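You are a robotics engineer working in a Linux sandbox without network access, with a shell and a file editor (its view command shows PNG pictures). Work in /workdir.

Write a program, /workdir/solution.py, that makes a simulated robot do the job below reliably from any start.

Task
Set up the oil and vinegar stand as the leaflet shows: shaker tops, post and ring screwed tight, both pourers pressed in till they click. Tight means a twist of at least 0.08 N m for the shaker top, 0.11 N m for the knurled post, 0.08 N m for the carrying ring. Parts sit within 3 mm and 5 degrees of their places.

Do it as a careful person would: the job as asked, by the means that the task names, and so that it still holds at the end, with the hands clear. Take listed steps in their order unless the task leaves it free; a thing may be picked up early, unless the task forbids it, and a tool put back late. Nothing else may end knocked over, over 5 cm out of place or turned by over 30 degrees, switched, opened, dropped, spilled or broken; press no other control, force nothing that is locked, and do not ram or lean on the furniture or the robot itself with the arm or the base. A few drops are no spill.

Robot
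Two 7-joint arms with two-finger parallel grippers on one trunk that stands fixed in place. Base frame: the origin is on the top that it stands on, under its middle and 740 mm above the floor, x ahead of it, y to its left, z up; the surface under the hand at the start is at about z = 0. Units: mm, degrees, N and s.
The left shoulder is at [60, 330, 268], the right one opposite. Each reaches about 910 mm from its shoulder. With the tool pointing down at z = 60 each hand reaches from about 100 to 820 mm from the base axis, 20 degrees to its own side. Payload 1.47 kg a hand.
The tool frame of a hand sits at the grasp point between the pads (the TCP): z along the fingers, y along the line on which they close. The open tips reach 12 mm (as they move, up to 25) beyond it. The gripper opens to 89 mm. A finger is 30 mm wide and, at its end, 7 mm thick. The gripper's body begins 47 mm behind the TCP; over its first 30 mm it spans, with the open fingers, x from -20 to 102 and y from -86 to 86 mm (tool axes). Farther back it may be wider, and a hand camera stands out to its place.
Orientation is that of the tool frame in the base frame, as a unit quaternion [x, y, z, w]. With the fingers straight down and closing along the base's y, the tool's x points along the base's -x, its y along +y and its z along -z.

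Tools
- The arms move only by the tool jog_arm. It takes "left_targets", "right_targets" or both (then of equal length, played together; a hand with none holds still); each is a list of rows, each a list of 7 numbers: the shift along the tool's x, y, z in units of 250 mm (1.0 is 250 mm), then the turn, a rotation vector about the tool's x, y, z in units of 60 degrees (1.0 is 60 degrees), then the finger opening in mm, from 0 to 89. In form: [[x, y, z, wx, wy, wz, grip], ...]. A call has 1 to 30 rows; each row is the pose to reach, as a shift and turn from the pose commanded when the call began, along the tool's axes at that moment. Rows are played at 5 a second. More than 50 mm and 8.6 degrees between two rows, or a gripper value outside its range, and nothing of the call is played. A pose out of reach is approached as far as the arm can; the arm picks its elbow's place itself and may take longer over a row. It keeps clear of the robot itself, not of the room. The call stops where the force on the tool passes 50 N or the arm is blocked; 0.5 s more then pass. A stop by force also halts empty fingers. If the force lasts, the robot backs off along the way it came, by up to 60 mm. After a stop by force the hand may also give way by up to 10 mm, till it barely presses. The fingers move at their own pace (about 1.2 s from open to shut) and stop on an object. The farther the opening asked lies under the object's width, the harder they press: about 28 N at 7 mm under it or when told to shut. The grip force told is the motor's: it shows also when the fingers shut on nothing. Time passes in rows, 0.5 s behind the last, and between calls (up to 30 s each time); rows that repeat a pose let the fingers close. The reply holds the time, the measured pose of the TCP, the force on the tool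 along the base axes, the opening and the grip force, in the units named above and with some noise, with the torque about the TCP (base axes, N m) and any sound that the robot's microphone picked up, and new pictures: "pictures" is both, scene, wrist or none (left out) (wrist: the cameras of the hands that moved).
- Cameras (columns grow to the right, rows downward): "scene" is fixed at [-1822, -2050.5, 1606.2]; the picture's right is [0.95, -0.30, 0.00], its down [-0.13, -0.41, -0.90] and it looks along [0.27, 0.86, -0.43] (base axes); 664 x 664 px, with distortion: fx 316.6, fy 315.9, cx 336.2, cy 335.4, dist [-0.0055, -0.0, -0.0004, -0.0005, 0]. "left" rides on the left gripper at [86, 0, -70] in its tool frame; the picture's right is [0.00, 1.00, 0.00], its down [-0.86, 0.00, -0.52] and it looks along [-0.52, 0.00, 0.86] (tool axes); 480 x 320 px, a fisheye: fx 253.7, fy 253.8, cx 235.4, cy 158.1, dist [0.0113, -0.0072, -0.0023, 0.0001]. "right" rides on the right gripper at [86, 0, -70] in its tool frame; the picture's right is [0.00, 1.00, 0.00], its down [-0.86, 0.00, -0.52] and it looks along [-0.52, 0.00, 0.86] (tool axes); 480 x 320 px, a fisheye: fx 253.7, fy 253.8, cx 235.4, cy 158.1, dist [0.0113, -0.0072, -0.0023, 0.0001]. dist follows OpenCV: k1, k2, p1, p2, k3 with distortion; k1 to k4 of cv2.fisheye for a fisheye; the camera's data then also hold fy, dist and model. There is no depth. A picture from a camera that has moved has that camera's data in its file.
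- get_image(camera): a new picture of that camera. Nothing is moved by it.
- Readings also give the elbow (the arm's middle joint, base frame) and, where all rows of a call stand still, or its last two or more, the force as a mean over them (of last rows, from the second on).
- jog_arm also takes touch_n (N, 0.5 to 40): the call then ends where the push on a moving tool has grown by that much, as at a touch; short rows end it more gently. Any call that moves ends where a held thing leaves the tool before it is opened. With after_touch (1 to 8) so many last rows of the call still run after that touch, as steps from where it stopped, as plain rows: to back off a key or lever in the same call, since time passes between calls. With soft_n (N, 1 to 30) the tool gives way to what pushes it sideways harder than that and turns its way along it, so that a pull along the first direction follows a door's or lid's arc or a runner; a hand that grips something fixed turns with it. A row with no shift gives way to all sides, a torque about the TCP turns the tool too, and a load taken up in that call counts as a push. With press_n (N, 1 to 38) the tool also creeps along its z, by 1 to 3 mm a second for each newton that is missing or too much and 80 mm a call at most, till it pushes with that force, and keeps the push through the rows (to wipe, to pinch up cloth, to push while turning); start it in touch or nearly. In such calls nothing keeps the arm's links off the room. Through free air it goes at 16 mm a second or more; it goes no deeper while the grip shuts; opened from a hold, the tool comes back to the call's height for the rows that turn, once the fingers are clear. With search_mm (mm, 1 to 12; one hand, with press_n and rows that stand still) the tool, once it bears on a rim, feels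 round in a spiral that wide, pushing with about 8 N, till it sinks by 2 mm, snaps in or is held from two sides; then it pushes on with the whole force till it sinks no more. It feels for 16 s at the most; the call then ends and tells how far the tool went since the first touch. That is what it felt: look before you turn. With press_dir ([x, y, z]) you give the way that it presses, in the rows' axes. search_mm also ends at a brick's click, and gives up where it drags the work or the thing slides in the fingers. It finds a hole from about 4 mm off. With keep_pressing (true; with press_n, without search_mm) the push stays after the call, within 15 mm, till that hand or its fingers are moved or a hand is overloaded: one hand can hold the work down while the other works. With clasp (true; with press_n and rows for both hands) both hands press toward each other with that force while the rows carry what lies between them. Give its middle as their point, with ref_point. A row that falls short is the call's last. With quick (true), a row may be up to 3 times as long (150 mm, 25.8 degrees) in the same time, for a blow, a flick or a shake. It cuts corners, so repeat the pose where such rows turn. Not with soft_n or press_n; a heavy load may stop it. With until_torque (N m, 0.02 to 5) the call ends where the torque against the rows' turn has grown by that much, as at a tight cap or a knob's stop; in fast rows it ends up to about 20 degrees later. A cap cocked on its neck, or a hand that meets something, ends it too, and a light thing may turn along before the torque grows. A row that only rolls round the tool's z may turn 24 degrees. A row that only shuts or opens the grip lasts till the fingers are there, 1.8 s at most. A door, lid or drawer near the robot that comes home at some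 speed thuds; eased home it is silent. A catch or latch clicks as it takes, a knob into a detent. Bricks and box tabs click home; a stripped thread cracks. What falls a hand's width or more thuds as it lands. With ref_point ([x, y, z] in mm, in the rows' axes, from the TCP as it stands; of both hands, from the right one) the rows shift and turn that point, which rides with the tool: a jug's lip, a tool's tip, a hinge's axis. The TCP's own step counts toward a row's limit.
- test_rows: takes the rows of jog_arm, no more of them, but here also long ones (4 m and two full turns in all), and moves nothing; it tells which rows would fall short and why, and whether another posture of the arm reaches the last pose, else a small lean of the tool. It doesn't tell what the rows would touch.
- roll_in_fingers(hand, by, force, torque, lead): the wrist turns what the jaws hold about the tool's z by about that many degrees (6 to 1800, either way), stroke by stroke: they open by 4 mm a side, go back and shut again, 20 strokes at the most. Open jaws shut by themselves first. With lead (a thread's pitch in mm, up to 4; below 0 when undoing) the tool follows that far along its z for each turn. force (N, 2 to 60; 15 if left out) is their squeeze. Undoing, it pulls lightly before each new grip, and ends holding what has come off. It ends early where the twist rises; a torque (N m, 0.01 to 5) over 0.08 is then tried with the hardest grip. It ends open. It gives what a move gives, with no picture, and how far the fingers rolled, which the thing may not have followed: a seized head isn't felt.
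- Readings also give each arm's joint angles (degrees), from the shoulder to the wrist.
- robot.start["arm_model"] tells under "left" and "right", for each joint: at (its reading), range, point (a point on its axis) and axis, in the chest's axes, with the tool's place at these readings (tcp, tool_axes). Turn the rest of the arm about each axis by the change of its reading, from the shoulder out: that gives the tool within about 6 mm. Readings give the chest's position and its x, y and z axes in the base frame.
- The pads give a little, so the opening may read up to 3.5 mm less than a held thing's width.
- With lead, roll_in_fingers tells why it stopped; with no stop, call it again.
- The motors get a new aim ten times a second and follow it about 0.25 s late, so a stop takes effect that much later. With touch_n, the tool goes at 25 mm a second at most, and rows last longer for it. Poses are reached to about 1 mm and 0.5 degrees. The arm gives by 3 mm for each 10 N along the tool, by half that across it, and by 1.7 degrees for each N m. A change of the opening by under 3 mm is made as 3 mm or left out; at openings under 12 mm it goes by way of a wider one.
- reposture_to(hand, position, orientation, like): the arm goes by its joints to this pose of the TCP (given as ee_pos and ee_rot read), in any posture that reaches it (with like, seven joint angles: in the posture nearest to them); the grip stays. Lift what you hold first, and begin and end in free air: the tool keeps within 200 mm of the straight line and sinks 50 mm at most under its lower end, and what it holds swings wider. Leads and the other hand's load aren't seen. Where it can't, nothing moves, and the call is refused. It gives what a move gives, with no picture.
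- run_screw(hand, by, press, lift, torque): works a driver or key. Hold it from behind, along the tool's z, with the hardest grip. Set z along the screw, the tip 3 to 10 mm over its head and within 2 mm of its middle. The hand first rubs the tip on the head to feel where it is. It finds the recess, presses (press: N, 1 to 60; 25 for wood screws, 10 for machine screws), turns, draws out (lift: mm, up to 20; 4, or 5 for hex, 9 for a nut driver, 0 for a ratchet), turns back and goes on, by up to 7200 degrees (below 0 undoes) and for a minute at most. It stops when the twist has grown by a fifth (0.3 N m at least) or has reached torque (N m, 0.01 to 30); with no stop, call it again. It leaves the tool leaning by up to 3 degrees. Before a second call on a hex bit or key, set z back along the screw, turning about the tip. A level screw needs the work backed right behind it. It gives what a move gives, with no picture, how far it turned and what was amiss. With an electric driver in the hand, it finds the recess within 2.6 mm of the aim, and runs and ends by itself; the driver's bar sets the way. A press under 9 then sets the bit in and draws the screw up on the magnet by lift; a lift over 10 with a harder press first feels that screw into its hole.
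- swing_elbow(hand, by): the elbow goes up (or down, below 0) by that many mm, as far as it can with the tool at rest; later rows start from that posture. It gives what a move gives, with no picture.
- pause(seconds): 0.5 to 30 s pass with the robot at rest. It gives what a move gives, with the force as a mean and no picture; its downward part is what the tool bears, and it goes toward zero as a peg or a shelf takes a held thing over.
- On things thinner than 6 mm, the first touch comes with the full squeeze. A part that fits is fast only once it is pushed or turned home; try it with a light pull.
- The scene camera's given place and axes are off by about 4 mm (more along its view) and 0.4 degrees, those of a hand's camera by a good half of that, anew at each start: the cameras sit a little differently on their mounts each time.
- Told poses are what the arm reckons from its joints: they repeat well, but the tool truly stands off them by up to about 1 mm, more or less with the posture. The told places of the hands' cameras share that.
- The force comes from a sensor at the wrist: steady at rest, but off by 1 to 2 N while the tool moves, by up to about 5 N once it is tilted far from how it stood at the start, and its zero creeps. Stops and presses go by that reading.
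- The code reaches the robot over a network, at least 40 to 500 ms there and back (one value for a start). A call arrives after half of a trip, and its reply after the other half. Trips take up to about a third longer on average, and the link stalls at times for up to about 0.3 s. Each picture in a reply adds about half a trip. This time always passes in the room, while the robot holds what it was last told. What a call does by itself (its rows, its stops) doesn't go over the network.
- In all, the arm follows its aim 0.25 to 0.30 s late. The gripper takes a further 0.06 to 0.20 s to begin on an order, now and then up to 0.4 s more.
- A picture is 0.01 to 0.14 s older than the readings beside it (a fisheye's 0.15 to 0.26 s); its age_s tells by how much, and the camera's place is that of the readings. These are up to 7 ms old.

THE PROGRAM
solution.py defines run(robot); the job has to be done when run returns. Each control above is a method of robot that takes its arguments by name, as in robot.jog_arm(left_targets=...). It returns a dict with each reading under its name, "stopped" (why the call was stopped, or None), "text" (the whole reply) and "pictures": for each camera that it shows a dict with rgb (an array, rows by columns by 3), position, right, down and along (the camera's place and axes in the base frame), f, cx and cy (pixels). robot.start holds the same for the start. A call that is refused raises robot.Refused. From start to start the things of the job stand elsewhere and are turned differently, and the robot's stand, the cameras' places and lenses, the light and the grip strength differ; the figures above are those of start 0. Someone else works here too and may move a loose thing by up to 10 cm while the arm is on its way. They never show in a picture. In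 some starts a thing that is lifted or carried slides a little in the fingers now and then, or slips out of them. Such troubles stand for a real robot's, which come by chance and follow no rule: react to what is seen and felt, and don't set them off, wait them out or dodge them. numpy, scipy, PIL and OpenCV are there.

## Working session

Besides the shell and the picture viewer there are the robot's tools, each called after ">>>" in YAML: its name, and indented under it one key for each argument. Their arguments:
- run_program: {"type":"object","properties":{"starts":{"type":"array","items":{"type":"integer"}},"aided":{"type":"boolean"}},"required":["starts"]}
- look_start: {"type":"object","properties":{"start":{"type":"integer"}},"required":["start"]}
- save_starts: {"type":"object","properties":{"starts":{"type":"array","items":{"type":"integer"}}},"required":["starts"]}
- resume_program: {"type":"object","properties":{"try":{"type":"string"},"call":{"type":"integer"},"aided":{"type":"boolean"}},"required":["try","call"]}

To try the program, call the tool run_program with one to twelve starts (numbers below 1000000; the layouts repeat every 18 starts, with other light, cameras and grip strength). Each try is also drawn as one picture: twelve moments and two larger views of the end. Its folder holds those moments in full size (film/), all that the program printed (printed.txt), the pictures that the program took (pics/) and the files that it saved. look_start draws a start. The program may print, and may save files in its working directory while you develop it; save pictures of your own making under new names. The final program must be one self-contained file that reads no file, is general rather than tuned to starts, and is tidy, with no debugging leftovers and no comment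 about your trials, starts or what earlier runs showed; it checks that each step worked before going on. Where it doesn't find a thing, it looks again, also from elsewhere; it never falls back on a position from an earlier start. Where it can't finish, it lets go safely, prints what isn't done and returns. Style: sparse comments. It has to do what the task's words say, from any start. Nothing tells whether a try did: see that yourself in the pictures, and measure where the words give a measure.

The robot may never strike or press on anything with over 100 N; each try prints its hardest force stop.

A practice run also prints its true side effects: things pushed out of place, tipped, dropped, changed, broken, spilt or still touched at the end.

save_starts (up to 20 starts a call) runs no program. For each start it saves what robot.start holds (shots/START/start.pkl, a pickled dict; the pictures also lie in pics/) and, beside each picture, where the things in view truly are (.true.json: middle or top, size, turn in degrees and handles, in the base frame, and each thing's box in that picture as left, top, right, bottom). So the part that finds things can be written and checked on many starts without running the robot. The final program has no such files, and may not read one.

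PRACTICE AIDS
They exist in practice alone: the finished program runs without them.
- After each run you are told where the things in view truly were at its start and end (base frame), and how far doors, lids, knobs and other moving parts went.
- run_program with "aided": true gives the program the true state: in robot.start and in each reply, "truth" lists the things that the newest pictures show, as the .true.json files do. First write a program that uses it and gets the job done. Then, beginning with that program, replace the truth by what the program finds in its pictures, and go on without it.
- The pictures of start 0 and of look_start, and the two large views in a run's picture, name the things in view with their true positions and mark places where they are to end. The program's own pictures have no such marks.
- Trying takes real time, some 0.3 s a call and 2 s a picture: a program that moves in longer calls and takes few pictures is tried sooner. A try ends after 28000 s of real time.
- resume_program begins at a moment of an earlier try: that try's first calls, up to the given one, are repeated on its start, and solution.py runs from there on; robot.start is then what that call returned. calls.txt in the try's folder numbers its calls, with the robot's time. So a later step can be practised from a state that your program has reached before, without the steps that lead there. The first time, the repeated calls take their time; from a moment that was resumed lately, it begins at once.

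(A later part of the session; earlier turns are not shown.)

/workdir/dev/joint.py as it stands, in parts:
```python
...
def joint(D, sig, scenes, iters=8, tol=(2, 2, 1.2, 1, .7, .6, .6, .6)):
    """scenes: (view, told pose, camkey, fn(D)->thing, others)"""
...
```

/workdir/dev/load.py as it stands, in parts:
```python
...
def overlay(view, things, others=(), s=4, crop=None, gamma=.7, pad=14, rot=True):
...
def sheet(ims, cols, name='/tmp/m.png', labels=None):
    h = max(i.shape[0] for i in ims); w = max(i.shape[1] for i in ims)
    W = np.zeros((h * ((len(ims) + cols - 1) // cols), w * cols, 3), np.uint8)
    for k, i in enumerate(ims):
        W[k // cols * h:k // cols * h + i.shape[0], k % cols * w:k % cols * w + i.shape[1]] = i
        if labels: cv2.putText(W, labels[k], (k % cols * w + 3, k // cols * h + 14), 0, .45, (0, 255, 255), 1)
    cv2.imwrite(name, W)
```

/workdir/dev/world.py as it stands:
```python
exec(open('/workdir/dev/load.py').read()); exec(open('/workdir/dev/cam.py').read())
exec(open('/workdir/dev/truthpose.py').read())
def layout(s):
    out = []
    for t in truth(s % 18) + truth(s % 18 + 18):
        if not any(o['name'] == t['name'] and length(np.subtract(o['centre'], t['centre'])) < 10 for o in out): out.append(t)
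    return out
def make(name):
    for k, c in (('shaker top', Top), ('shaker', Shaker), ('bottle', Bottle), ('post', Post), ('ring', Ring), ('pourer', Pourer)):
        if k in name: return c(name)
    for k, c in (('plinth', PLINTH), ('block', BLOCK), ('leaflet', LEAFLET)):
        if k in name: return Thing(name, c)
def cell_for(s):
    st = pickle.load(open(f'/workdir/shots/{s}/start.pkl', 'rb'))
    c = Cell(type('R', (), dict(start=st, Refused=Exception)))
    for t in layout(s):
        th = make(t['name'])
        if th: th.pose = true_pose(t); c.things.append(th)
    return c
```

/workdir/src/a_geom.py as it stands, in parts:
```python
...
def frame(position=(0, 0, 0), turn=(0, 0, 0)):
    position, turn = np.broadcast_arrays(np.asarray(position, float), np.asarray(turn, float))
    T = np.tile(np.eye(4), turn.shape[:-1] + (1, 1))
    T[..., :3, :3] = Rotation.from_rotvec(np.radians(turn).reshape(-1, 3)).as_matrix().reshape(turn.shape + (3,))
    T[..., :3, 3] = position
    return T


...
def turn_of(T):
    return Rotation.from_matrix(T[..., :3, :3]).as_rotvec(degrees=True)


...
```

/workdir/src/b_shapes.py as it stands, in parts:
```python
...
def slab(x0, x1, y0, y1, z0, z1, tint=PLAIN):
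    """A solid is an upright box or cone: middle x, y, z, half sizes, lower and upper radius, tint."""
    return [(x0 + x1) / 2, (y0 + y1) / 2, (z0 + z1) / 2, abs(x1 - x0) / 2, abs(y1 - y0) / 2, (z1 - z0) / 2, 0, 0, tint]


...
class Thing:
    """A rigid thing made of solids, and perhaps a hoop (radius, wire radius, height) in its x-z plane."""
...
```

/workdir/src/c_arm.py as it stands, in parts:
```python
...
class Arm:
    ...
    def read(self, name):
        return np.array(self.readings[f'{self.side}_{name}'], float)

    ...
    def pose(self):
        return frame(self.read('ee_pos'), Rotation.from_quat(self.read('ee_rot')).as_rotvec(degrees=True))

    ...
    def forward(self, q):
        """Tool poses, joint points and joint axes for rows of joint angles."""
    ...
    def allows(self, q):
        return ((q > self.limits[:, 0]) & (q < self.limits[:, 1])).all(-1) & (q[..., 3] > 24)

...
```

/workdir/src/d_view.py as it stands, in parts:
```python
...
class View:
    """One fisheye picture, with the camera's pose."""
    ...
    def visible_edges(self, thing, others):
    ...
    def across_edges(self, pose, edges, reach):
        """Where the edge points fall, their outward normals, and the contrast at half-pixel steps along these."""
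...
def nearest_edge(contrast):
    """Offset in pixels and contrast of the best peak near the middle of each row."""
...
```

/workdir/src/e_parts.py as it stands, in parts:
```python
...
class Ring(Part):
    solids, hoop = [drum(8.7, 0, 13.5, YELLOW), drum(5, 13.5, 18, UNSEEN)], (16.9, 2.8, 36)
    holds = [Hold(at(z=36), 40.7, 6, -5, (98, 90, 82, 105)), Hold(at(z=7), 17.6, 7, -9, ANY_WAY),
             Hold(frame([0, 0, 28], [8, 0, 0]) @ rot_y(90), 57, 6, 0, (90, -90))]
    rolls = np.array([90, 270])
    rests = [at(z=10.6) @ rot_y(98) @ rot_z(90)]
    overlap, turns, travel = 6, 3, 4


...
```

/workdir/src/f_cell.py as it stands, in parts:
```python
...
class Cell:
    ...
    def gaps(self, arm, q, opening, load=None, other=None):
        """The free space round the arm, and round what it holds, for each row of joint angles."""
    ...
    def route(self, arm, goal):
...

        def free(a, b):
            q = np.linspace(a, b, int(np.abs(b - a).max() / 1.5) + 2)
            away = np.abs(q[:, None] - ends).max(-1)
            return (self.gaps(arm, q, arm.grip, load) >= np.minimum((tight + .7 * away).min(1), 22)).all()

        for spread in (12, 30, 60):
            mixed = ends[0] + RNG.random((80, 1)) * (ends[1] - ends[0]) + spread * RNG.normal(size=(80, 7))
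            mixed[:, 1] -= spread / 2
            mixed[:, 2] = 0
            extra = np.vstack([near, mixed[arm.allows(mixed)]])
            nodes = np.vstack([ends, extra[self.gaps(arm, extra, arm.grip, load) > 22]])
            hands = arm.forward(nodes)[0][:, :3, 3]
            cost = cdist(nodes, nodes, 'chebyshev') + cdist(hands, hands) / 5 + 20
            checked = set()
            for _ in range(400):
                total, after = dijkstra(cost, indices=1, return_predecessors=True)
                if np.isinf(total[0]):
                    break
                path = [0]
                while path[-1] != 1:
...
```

```bash
cd /workdir; python - <<'E'
p='/workdir/src/e_parts.py'; s=open(p).read()
s=s.replace("[8, 0, 0]","[-8, 0, 0]")
open(p,'w').write(s)
p='/workdir/src/f_cell.py'; s=open(p).read()
a=s.index("        def free(a, b):"); b=s.index("            hands = arm.forward(nodes)")
s=s[:a]+'''        def clear(q):
            away = np.abs(q[:, None] - ends).max(-1)
            return self.gaps(arm, q, arm.grip, load) >= np.minimum((tight + margin / 35 * away).min(1), margin)

        def free(a, b):
            q = np.linspace(a, b, int(np.abs(b - a).max() / 1.5) + 2)
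            return clear(q[3::7]).all() and clear(q).all()

        for spread, margin in ((12, 22), (30, 22), (20, 14), (50, 14), (20, 7), (50, 7)):
            mixed = ends[0] + RNG.uniform(-.3, 1.3, (120, 1)).clip(0, 1) * (ends[1] - ends[0])
            mixed += spread * RNG.normal([0, -.5, 0, -.3, 0, 0, 0], [1, 1, 0, 1, 1, 1, 1], (120, 7))
            extra = np.vstack([near, mixed[arm.allows(mixed)]])
            nodes = np.vstack([ends, extra[clear(extra)]])
'''+s[b:]
s=s.replace("            return clear(q[3::7]).all() and clear(q).all()","            return clear(q[1::7]).all() and clear(q).all()")
open(p,'w').write(s)
E
(python dev/feas.py $(seq 0 8) > /tmp/a.txt &  python dev/feas.py $(seq 9 17) > /tmp/b.txt; wait); cat /tmp/a.txt /tmp/b.txt | grep -E "NO|DETOUR|no |missing|open \+11|cost +[3-9][0-9]|strokes [a-z]+ [12]?[0-9][0-9] " | sed 's/np.float64//g'; cat /tmp/a.txt /tmp/b.txt | grep -E "ring|pourer"
```

```text
   pourer          left  cost  30.8 tilt  15 open +26 place  16.4 nodes 4 4 q [111  -3   0 164 -84  92 161] 1.0s
   pourer          right cost  34.7 tilt  17 open +11 place  11.0 nodes 2 3 q [  19   48    0   91   46  131 -151] 0.3s
   missing
   pourer          right cost  21.4 tilt  15 open +11 place   3.8 nodes 2 3 q [  11   28    0  118   46  115 -156] 0.2s
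   carrying ring   DETOUR to [ 497.94 -361.57   10.6 ] hold 2 right cost  55.9 tilt   0 open +26 place   7.4 nodes 3 3 q [ -7   9   0 139   0  32  44] right cost  15.8 tilt   0 open +26 place   8.8 nodes 2 3 q [ 66  28   0 122 -62 114 154] strokes right 336 0.5s
   carrying ring   left  cost  18.4 tilt   0 open +26 place  10.8 nodes 3 3 q [  24   42    0   98   65  119 -144] strokes left 336 0.2s
   pourer          left  cost  17.6 tilt   0 open +26 place  10.3 nodes 3 4 q [  18   38    0  100   56  116 -147] 0.6s
   pourer          left  cost  25.1 tilt  15 open +26 place  14.9 nodes 3 3 q [  27   35    0  107   75  101 -143] 0.5s
   carrying ring   left  cost  18.9 tilt   8 open +26 place  10.0 nodes 3 3 q [  33    3    0  151  120   76 -158] strokes left 336 0.3s
   pourer          right cost  19.2 tilt   0 open +26 place  11.1 nodes 3 3 q [ 75  46   0  86 -40 130 152] 0.3s
   pourer          right cost  22.1 tilt   0 open +26 place  13.2 nodes 3 3 q [   5   43    0   92   44  126 -150] 0.3s
   carrying ring   left  cost  11.8 tilt   0 open +26 place   6.4 nodes 3 3 q [  12   21    0  134  104   92 -156] strokes left 336 0.3s
   pourer          left  cost  22.2 tilt  21 open +26 place  12.1 nodes 3 4 q [  11   56    0   84   85  114 -138] 1.5s
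   pourer          right cost  18.5 tilt   0 open +26 place  10.1 nodes 3 3 q [ 76  32   0 111 -65 108 148] 0.4s
   carrying ring   left  cost  17.9 tilt   0 open +26 place   8.8 nodes 3 4 q [ 74  48   0  86 -45 135 149] strokes left 336 0.3s
   pourer          right cost  18.1 tilt   0 open +26 place  11.1 nodes 2 3 q [  27   35    0  107   76  101 -143] 0.3s
   pourer          left  cost  19.2 tilt   8 open +26 place  11.2 nodes 2 3 q [ 74  52   0  70 -42 130 145] 0.4s
   carrying ring   right cost  16.3 tilt   0 open +26 place   9.8 nodes 2 3 q [ 78  39   0 102 -36 132 158] strokes right 336 0.4s
   pourer          right cost  19.9 tilt   0 open +26 place  13.6 nodes 2 4 q [ 75  49   0  79 -23 139 162] 0.6s
   pourer          right cost  20.2 tilt   0 open +26 place  10.6 nodes 4 3 q [   0   25    0  123   50  112 -156] 0.3s
   carrying ring   right cost  17.3 tilt   0 open +26 place   8.7 nodes 2 3 q [  -2   35    0  109   53  122 -152] strokes right 336 0.2s
   pourer          right cost  19.0 tilt   8 open +26 place  12.6 nodes 2 4 q [ 65  55   0  76 -40 140 151] 0.6s
   pourer          right cost  19.1 tilt   0 open +26 place  12.1 nodes 3 3 q [   1   49    0   81   43  131 -149] 0.3s
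   carrying ring   right cost  16.4 tilt   0 open +26 place   8.8 nodes 2 3 q [   8   38    0  104   49  126 -152] strokes right 336 0.3s
   pourer          right cost  19.3 tilt   0 open +26 place  10.4 nodes 2 3 q [ 86  30   0 115 -54 112 152] 0.3s
   pourer          right cost  19.5 tilt   8 open +26 place  12.1 nodes 3 3 q [   0   29    0  109   49  111 -149] 0.4s
   carrying ring   right cost  16.3 tilt   0 open +26 place   8.6 nodes 2 3 q [  24   39    0  103   50  126 -152] strokes right 336 0.3s
   pourer          right cost  20.3 tilt  15 open +26 place  11.9 nodes 2 4 q [  94  -21    0  166 -103   63  145] 0.7s
   pourer          right cost  21.5 tilt   0 open +26 place  10.3 nodes 5 3 q [  14   34    0  108   51  116 -152] 0.6s
   carrying ring   left  cost  17.8 tilt   8 open +26 place   9.6 nodes 3 3 q [  20   -2    0  158   95   88 -156] strokes left 336 0.2s
   pourer          left  cost  30.8 tilt  15 open +26 place  16.4 nodes 4 4 q [111  -3   0 164 -84  92 161] 1.0s
   pourer          right cost  34.7 tilt  17 open +11 place  11.0 nodes 2 3 q [  19   48    0   91   46  131 -151] 0.3s
   carrying ring   right cost  16.1 tilt   0 open +26 place   8.8 nodes 3 3 q [ 66  39   0 103 -50 126 152] strokes right 336 0.3s
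   pourer          right cost  18.2 tilt   8 open +26 place  12.0 nodes 2 4 q [ 65  55   0  76 -40 140 151] 0.5s
   pourer          right cost  19.8 tilt   0 open +26 place  10.1 nodes 3 3 q [  -9   32    0  112   57  112 -150] 0.4s
   carrying ring   left  cost  16.8 tilt   0 open +26 place   8.4 nodes 3 3 q [  21   32    0  115   73  110 -149] strokes left 336 0.3s
   pourer          right cost  18.5 tilt   8 open +26 place  11.0 nodes 2 3 q [ 74  52   0  70 -42 130 145] 0.4s
   pourer          left  cost  17.8 tilt   0 open +26 place  12.5 nodes 3 3 q [  27   35    0  107   76  101 -144] 0.4s
   carrying ring   left  cost  17.5 tilt   8 open +26 place  11.2 nodes 2 5 q [  95  -12    0  169 -113   80  158] strokes left 336 0.6s
   pourer          right cost  19.9 tilt  15 open +26 place  12.3 nodes 2 4 q [  94  -21    0  166 -103   63  145] 0.6s
   pourer          right cost  20.9 tilt   0 open +26 place  10.8 nodes 5 3 q [  19   42    0   94   44  125 -151] 0.8s
   carrying ring   right cost  15.8 tilt   8 open +26 place   9.1 nodes 2 3 q [ 71  37   0  99 -43 125 151] strokes right 336 0.3s
   pourer          right cost  17.8 tilt   0 open +26 place  11.3 nodes 2 4 q [ 75  46   0  86 -40 130 151] 0.6s
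   pourer          right cost  19.5 tilt   0 open +26 place  12.4 nodes 3 3 q [   5   43    0   92   44  126 -150] 0.4s
   carrying ring   right cost  21.0 tilt   0 open +26 place   9.1 nodes 2 4 q [  22   32    0  114   46  123 -157] strokes right 336 0.4s
   pourer          right cost  19.8 tilt   8 open +26 place  12.9 nodes 3 3 q [  37   30    0  106   41  116 -153] 0.4s
   pourer          right cost  21.4 tilt  15 open +11 place   3.8 nodes 2 3 q [  11   28    0  118   46  115 -156] 0.2s
   carrying ring   DETOUR to [ 497.94 -361.57   10.6 ] hold 2 right cost  55.9 tilt   0 open +26 place   7.4 nodes 3 3 q [ -7   9   0 139   0  32  44] right cost  15.8 tilt   0 open +26 place   8.8 nodes 2 3 q [ 66  28   0 122 -62 114 154] strokes right 336 0.5s
   pourer          right cost  16.9 tilt   0 open +26 place  10.4 nodes 2 3 q [ 66  38   0 100 -47 121 151] 0.5s
   pourer          right cost  18.2 tilt   0 open +26 place  10.1 nodes 3 3 q [  -8   47    0   85   48  126 -146] 0.4s
   carrying ring   right cost  15.5 tilt   0 open +26 place   8.6 nodes 2 3 q [  24   39    0  103   50  126 -152] strokes right 336 0.2s
   pourer          right cost  20.7 tilt   0 open +26 place  11.3 nodes 2 3 q [  36   44    0   90   47  125 -149] 0.4s
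   pourer          left  cost  21.9 tilt  15 open +26 place  12.7 nodes 4 3 q [  34   50    0   68   42  126 -142] 0.4s
   carrying ring   left  cost  11.2 tilt   0 open +26 place   6.4 nodes 2 4 q [  12   21    0  134  104   92 -156] strokes left 336 0.3s
   pourer          right cost  18.9 tilt  15 open +26 place  10.2 nodes 3 3 q [   8   48    0   73   56  111 -133] 0.5s
   pourer          left  cost  17.2 tilt   0 open +26 place  12.1 nodes 3 4 q [ 75  54   0  73 -59 124 137] 0.5s
   carrying ring   right cost  19.0 tilt   8 open +26 place   9.1 nodes 2 3 q [ 80  23   0 122 -46 116 156] strokes right 336 0.2s
   pourer          right cost  20.2 tilt   0 open +26 place  12.7 nodes 2 4 q [ 84  32   0 111 -42 120 156] 0.6s
   pourer          right cost  20.1 tilt   8 open +26 place  12.5 nodes 4 3 q [  -4   24    0  117   44  111 -153] 0.3s
```

```bash
cd /workdir; cat > dev/fing.py <<'E'
exec(open('/workdir/dev/joint.py').read())
def start_views(S):
    for s in S:
        st = pickle.load(open(f'/workdir/shots/{s}/start.pkl', 'rb'))
        for h in HANDS:
            v = View(st['pictures'][h]); T = frame(st[h + '_ee_pos'], Rotation.from_quat(st[h + '_ee_rot']).as_rotvec(degrees=True))
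            v.pose = inv(T) @ v.pose; yield s, h, v
if __name__ == '__main__':
    V = list(start_views(range(36)))
    print('told mean', np.mean([v.eye for _, _, v in V], 0), np.std([v.eye for _, _, v in V], 0), 'f', np.mean([v.focal for *_, v in V], 0), np.std([v.focal for *_, v in V], 0), np.std([v.centre for *_, v in V], 0))
    mk = lambda d: Thing('f', [slab(-d['xb'], d['xa'], k * d['yi'], k * d['yo'], -10, d['tip'], DARK) for k in (1, -1)], at())
    D = dict(xa=14, xb=16, yi=45.3, yo=53, tip=12.)
    sc = []; sig = {k: 3 for k in D}; sup = []
    for s, h, v in V:
        t = mk(D); told = v.pose.copy(); u = fit(t, [v], [2.5] * 3 + [.25] * 3, told); sup.append(u)
        C = inv(told) @ inv(t.pose) @ told
        print(s, h, round(u, 2), C[:3, 3], turn_of(C), 'true', (told @ C)[:3, 3])
        v.pose = told @ C; v.told = told
    ims = []
    for s, h, v in V[:12]:
        im = overlay(v, [mk(D)], s=4, gamma=.45); ims += [np.hstack([im[150:560, 380:760], im[150:560, 1200:1580]])]
    sheet(ims, 3)
E
python dev/fing.py
```

```text
told mean [ 85.85  -0.55 -70.32] [1.02 0.8  0.5 ] f [253.7 253.8] [0. 0.] [0. 0.]
0 left 0.47 [1.8  0.24 0.85] [-0.01  0.11  0.12] true [ 86.45   1.9  -69.2 ]
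0 right 0.62 [ 2.47 -0.87 -0.86] [0.02 0.12 0.2 ] true [ 85.85   0.81 -70.96]
1 left 0.62 [-2.34  0.41  3.45] [0.04 0.01 0.15] true [ 84.52  -1.97 -67.13]
1 right 0.6 [ 2.78  0.43 -2.37] [-0.03  0.08  0.01] true [ 85.92   1.58 -73.01]
2 left 0.62 [-1.66  0.24  4.35] [0.03 0.02 0.09] true [ 84.54  -1.31 -66.4 ]
2 right 0.57 [ 0.53 -1.33 -1.36] [0.03 0.07 0.11] true [ 86.48  -0.95 -71.21]
3 left 0.62 [0.03 0.99 1.57] [ 0.01 -0.   -0.01] true [ 84.94   0.06 -69.07]
3 right 0.55 [ 4.08 -1.17 -1.06] [0.   0.11 0.07] true [ 86.1    2.81 -70.97]
4 left 0.58 [-1.47  1.14 -5.91] [-0.03  0.03  0.16] true [ 88.97  -1.22 -75.4 ]
4 right 0.59 [ 0.28 -0.85 -1.94] [ 0.02 -0.02 -0.17] true [ 86.63  -0.92 -72.12]
5 left 0.58 [ 0.65 -0.13  2.4 ] [ 0.04  0.01 -0.06] true [ 85.66   0.94 -67.88]
5 right 0.59 [ 2.61 -0.97 -5.67] [-0.01  0.07  0.06] true [ 88.56   1.19 -74.85]
6 left 0.6 [0.36 2.85 0.66] [-0.03  0.01 -0.07] true [ 84.02   0.56 -70.7 ]
6 right 0.62 [ 0.82  1.22 -1.28] [-0.02  0.06  0.09] true [ 84.42  -0.58 -72.53]
7 left 0.47 [-1.14  0.64 -0.14] [-0.    0.02  0.04] true [ 86.52  -1.23 -70.25]
7 right 0.61 [ 1.49 -1.69  3.61] [ 0.07  0.04 -0.02] true [ 84.48   0.01 -66.74]
8 left 0.63 [ 0.3  -0.4   0.97] [ 0.02 -0.   -0.05] true [ 86.64   0.54 -68.86]
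8 right 0.62 [2.62 0.25 3.23] [ 0.03  0.04 -0.03] true [ 82.92   1.42 -67.96]
9 left 0.63 [-2.76 -1.07  2.51] [ 0.05 -0.05 -0.02] true [ 86.42  -2.56 -66.9 ]
9 right 0.61 [ 1.5  -1.32 -0.78] [0.02 0.08 0.09] true [ 86.24  -0.2  -70.98]
10 left 0.57 [ 0.77  1.93 -0.46] [-0.03  0.04  0.02] true [ 85.58   0.9  -71.29]
10 right 0.58 [ 4.83  0.79 -4.38] [-0.05  0.05 -0.11] true [ 86.68   3.62 -74.96]
11 left 0.62 [-0.24  1.45 -2.04] [-0.04  0.08  0.22] true [ 86.77  -0.04 -72.37]
11 right 0.62 [ 1.08 -0.76  5.02] [ 0.07 -0.07 -0.33] true [ 83.15  -0.36 -66.11]
12 left 0.59 [ 0.23  2.93 -1.64] [-0.07  0.07  0.1 ] true [ 85.24   0.33 -72.52]
12 right 0.6 [ 0.93 -0.98 -0.49] [0.03 0.04 0.02] true [ 85.79  -0.6  -70.81]
13 left 0.64 [-1.34  3.37  8.6 ] [ 0.02 -0.02 -0.06] true [ 79.67  -1.25 -64.38]
13 right 0.55 [ 1.   -2.5   0.31] [ 0.06  0.04 -0.09] true [ 86.64  -0.33 -69.51]
14 left 0.6 [-0.36  0.26  1.62] [0.01 0.04 0.1 ] true [ 85.77   0.21 -68.28]
14 right 0.62 [-0.29  1.25 -3.39] [-0.02  0.   -0.05] true [ 85.63  -1.59 -74.28]
15 left 0.61 [-0.49  1.38  1.14] [-0.02  0.01 -0.05] true [ 84.89  -0.14 -69.61]
15 right 0.63 [-0.58 -0.76 -1.63] [ 0.01 -0.02 -0.03] true [ 86.39  -1.97 -72.1 ]
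16 left 0.59 [1.11 0.82 0.27] [ 0.    0.05 -0.01] true [ 85.96   1.41 -70.1 ]
16 right 0.54 [ 1.94  0.21 -0.4 ] [0.02 0.08 0.08] true [ 85.03   0.37 -71.06]
17 left 0.62 [-0.23  0.23 -1.8 ] [0.01 0.05 0.12] true [ 87.73   0.21 -71.66]
17 right 0.62 [3.49 0.67 0.46] [-0.01  0.09 -0.04] true [ 84.15   2.22 -70.71]
18 left 0.6 [ 3.58  3.75 -4.9 ] [-0.08  0.06 -0.14] true [ 86.23   3.98 -75.73]
18 right 0.59 [-1.28  2.41  2.79] [-0.03 -0.04 -0.09] true [ 81.74  -2.58 -69.69]
19 left 0.63 [ 2.22  4.01 -2.6 ] [-0.07  0.07  0.15] true [ 84.93   2.42 -73.91]
19 right 0.63 [-0.77 -0.68  2.23] [0.04 0.03 0.2 ] true [ 84.12  -2.07 -68.34]
20 left 0.62 [-0.16 -0.35 -1.49] [0.01 0.02 0.08] true [ 87.87   0.1  -70.89]
20 right 0.63 [ 2.01  2.58 -1.3 ] [-0.07  0.02 -0.02] true [ 83.36   0.81 -72.85]
21 left 0.62 [-0.02 -0.47 -2.21] [ 0.01  0.01 -0.1 ] true [ 88.18  -0.19 -71.58]
21 right 0.6 [ 1.78 -0.97 -1.09] [ 0.01  0.01 -0.19] true [ 86.29   0.77 -71.54]
22 left 0.6 [0.45 4.77 2.46] [-0.09  0.03  0.09] true [ 81.85   0.65 -70.16]
22 right 0.59 [ 1.83 -0.18 -0.25] [ 0.    0.03 -0.07] true [ 85.19   0.43 -71.02]
23 left 0.61 [-1.82  0.04 -1.23] [-0.   -0.01  0.05] true [ 87.6   -1.71 -70.77]
23 right 0.61 [ 1.44 -2.87  0.58] [0.08 0.06 0.11] true [ 86.96  -0.02 -68.92]
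24 left 0.62 [-2.35  1.55  2.46] [-0.02 -0.05 -0.03] true [ 84.1   -2.25 -68.3 ]
24 right 0.58 [-1.15 -2.84 -0.82] [ 0.05 -0.03 -0.12] true [ 87.31  -2.32 -70.2 ]
25 left 0.42 [-0.45  1.39 -0.95] [-0.03 -0.   -0.05] true [ 86.01  -0.2  -71.53]
25 right 0.62 [-1.35 -1.12  2.2 ] [0.04 0.   0.1 ] true [ 84.63  -2.75 -68.64]
26 left 0.59 [ 1.49  0.27 -0.01] [-0.01  0.05 -0.04] true [ 86.23   1.87 -70.12]
26 right 0.6 [ 0.04 -2.1   1.96] [ 0.06 -0.05 -0.24] true [ 85.38  -1.2  -68.03]
27 left 0.64 [-2.61  1.16  3.38] [ 0.01 -0.02  0.1 ] true [ 84.45  -2.51 -67.51]
27 right 0.61 [ 1.8  -1.75 -4.05] [0.02 0.05 0.02] true [ 88.7    0.75 -73.06]
28 left 0.53 [ 0.63 -0.72  2.53] [ 0.03  0.04 -0.01] true [ 85.86   0.8  -67.53]
28 right 0.55 [ 0.99 -1.46 -0.67] [ 0.02 -0.03 -0.06] true [ 86.4   -0.28 -70.82]
29 left 0.6 [-1.03  1.99 -0.04] [-0.04  0.02  0.05] true [ 85.06  -0.59 -70.99]
29 right 0.59 [ 2.67 -0.59 -0.7 ] [ 0.02  0.05 -0.1 ] true [ 85.86   1.57 -71.09]
30 left 0.62 [0.8  1.3  0.51] [-0.03  0.03 -0.04] true [ 85.66   1.28 -70.16]
30 right 0.58 [ 0.97 -0.22 -1.57] [-0.01  0.04 -0.04] true [ 85.8   -0.29 -71.94]
31 left 0.63 [-0.96  1.38 -6.3 ] [-0.04 -0.   -0.1 ] true [ 89.07  -0.65 -76.11]
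31 right 0.62 [ 1.63 -2.95 -1.52] [ 0.06  0.05 -0.01] true [ 88.06   0.13 -70.54]
32 left 0.61 [-1.16  2.78  2.05] [-0.05 -0.01  0.11] true [ 83.66  -0.96 -69.59]
32 right 0.62 [ 2.27 -1.19 -5.79] [-0.01  0.05  0.  ] true [ 88.82   0.97 -75.23]
33 left 0.62 [-0.94  1.68  1.75] [-0.02 -0.04 -0.1 ] true [ 84.56  -0.56 -69.47]
33 right 0.59 [ 1.71 -1.01 -1.43] [-0.    0.02 -0.08] true [ 86.6    0.61 -71.31]
34 left 0.6 [-2.19  2.18  0.29] [-0.02 -0.03  0.05] true [ 84.78  -1.89 -70.68]
34 right 0.62 [ 1.2  -1.05 -2.53] [0.02 0.08 0.27] true [ 87.07   0.09 -72.49]
35 left 0.62 [1.68 2.89 2.28] [-0.04  0.05  0.  ] true [ 83.05   1.48 -69.54]
35 right 0.57 [ 2.09 -1.93  1.36] [ 0.04  0.04 -0.03] true [ 85.85   0.32 -68.74]
```

View /tmp/m.png

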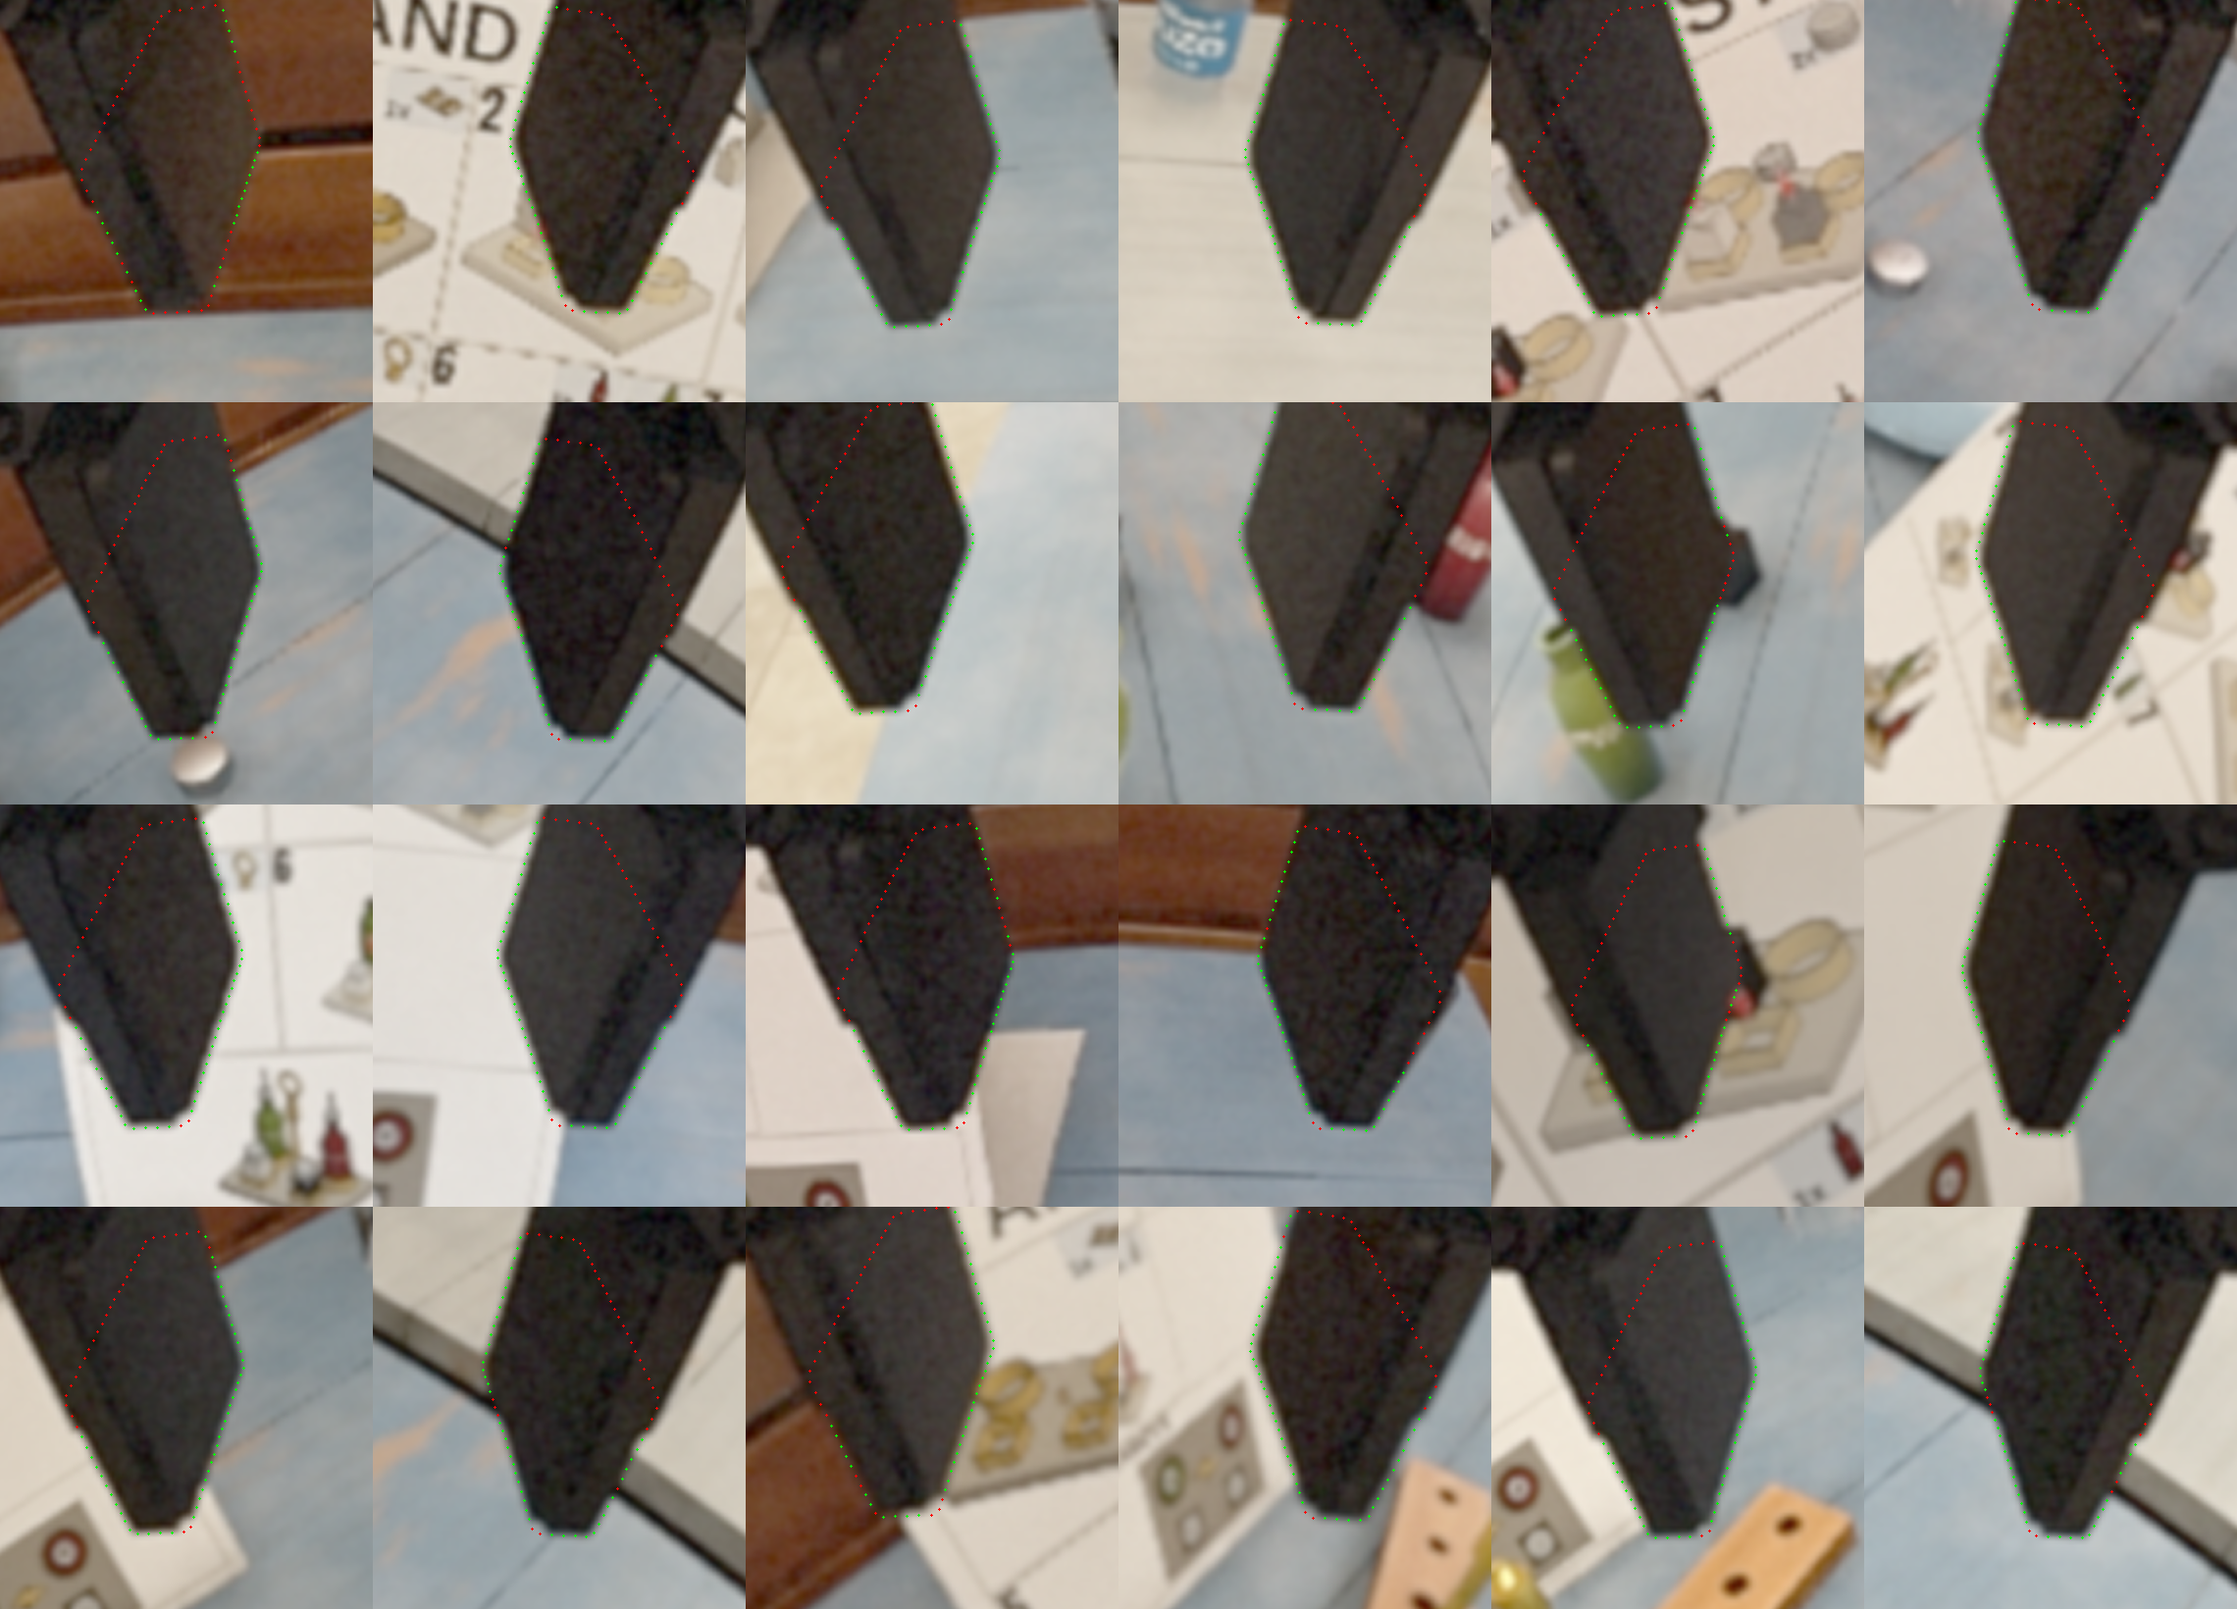

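```bash
cd /workdir; cat > /tmp/t.py <<'E'
__name__ = 'x'
exec(open('/workdir/dev/fing.py').read())
V = list(start_views(range(36)))
for h in HANDS:
    P = np.array([v.pose for s, hh, v in V if hh == h]); R = Rotation.from_matrix(P[:, :3, :3]).mean()
    print(h, P[:, :3, 3].mean(0), P[:, :3, 3].std(0)); print(np.round(R.as_matrix().T, 4), (R.inv() * Rotation.from_matrix(P[:, :3, :3])).as_rotvec(degrees=True).std(0))
mk = lambda d: Thing('f', [slab(-d['xb'], d['xa'], k * d['yi'], k * d['yo'], -6, d['tip'], DARK) for k in (1, -1)], at())
for D in (dict(xa=15, xb=15, yi=44.9, yo=52.5, tip=12.), dict(xa=14.5, xb=15, yi=44.9, yo=52.5, tip=12.), dict(xa=14.5, xb=14.5, yi=44.9, yo=52.3, tip=12.), dict(xa=15, xb=15, yi=44.9, yo=52.2, tip=12.), dict(xa=15, xb=15, yi=44.6, yo=52.2, tip=12.)):
    out = []; res = []
    for s, h, v in V:
        t = mk(D); u = fit(t, [v], [2, 2, 3.5, .25, .25, .25], v.pose); C = inv(v.pose) @ inv(t.pose) @ v.pose
        E = v.visible_edges(t, []); off, st = nearest_edge(v.across_edges(t.pose, E, 3)[2]); g = (st > 15) & (abs(off) < 1.2)
        cls = [g & (abs(E[:, 5]) > .9) & (E[:, 0] < 0), g & (abs(E[:, 3]) > .9), g & (abs(E[:, 4]) > .9), g & (abs(E[:, 5]) > .9) & (E[:, 0] > 0)]
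        res.append([np.median(off[c]) if c.any() else np.nan for c in cls]); out.append([*(v.pose @ C)[:3, 3], *turn_of(C), u])
    print(D, np.mean(out, 0), np.nanmean(res, 0), np.nanstd(res, 0))
E
python /tmp/t.py
```

```text
left [ 86.86   0.22 -69.85] [0.18 0.17 0.15]
[[ 0.    1.   -0.  ]
 [-0.86  0.   -0.52]
 [-0.52  0.    0.86]] [0.05 0.06 0.06]
right [ 84.85  -1.33 -70.8 ] [0.17 0.18 0.17]
[[ 0.    1.   -0.  ]
 [-0.86  0.   -0.52]
 [-0.52  0.    0.86]] [0.06 0.06 0.07]
{'xa': 15, 'xb': 15, 'yi': 44.9, 'yo': 52.5, 'tip': 12.0} [ 85.98  -0.02 -69.86   0.02   0.03   0.01   0.61] [-0.27  0.03 -0.07 -0.08] [0.17 0.03 0.15 0.09]
{'xa': 14.5, 'xb': 15, 'yi': 44.9, 'yo': 52.5, 'tip': 12.0} [ 85.58  -0.02 -69.88   0.01   0.03   0.01   0.61] [0.05 0.   0.02 0.03] [0.14 0.03 0.11 0.11]
{'xa': 14.5, 'xb': 14.5, 'yi': 44.9, 'yo': 52.3, 'tip': 12.0} [ 85.44  -0.02 -69.84  -0.     0.03   0.01   0.6 ] [ 0.54  0.03 -0.16  0.2 ] [0.2  0.03 0.19 0.09]
{'xa': 15, 'xb': 15, 'yi': 44.9, 'yo': 52.2, 'tip': 12.0} [ 85.71  -0.02 -69.8    0.01   0.03   0.01   0.61] [-0.05  0.06 -0.45  0.07] [0.16 0.03 0.18 0.1 ]
{'xa': 15, 'xb': 15, 'yi': 44.6, 'yo': 52.2, 'tip': 12.0} [ 85.53  -0.01 -69.33   0.02   0.03   0.01   0.6 ] [-0.44  0.02 -0.04 -0.13] [0.18 0.03 0.17 0.08]
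```

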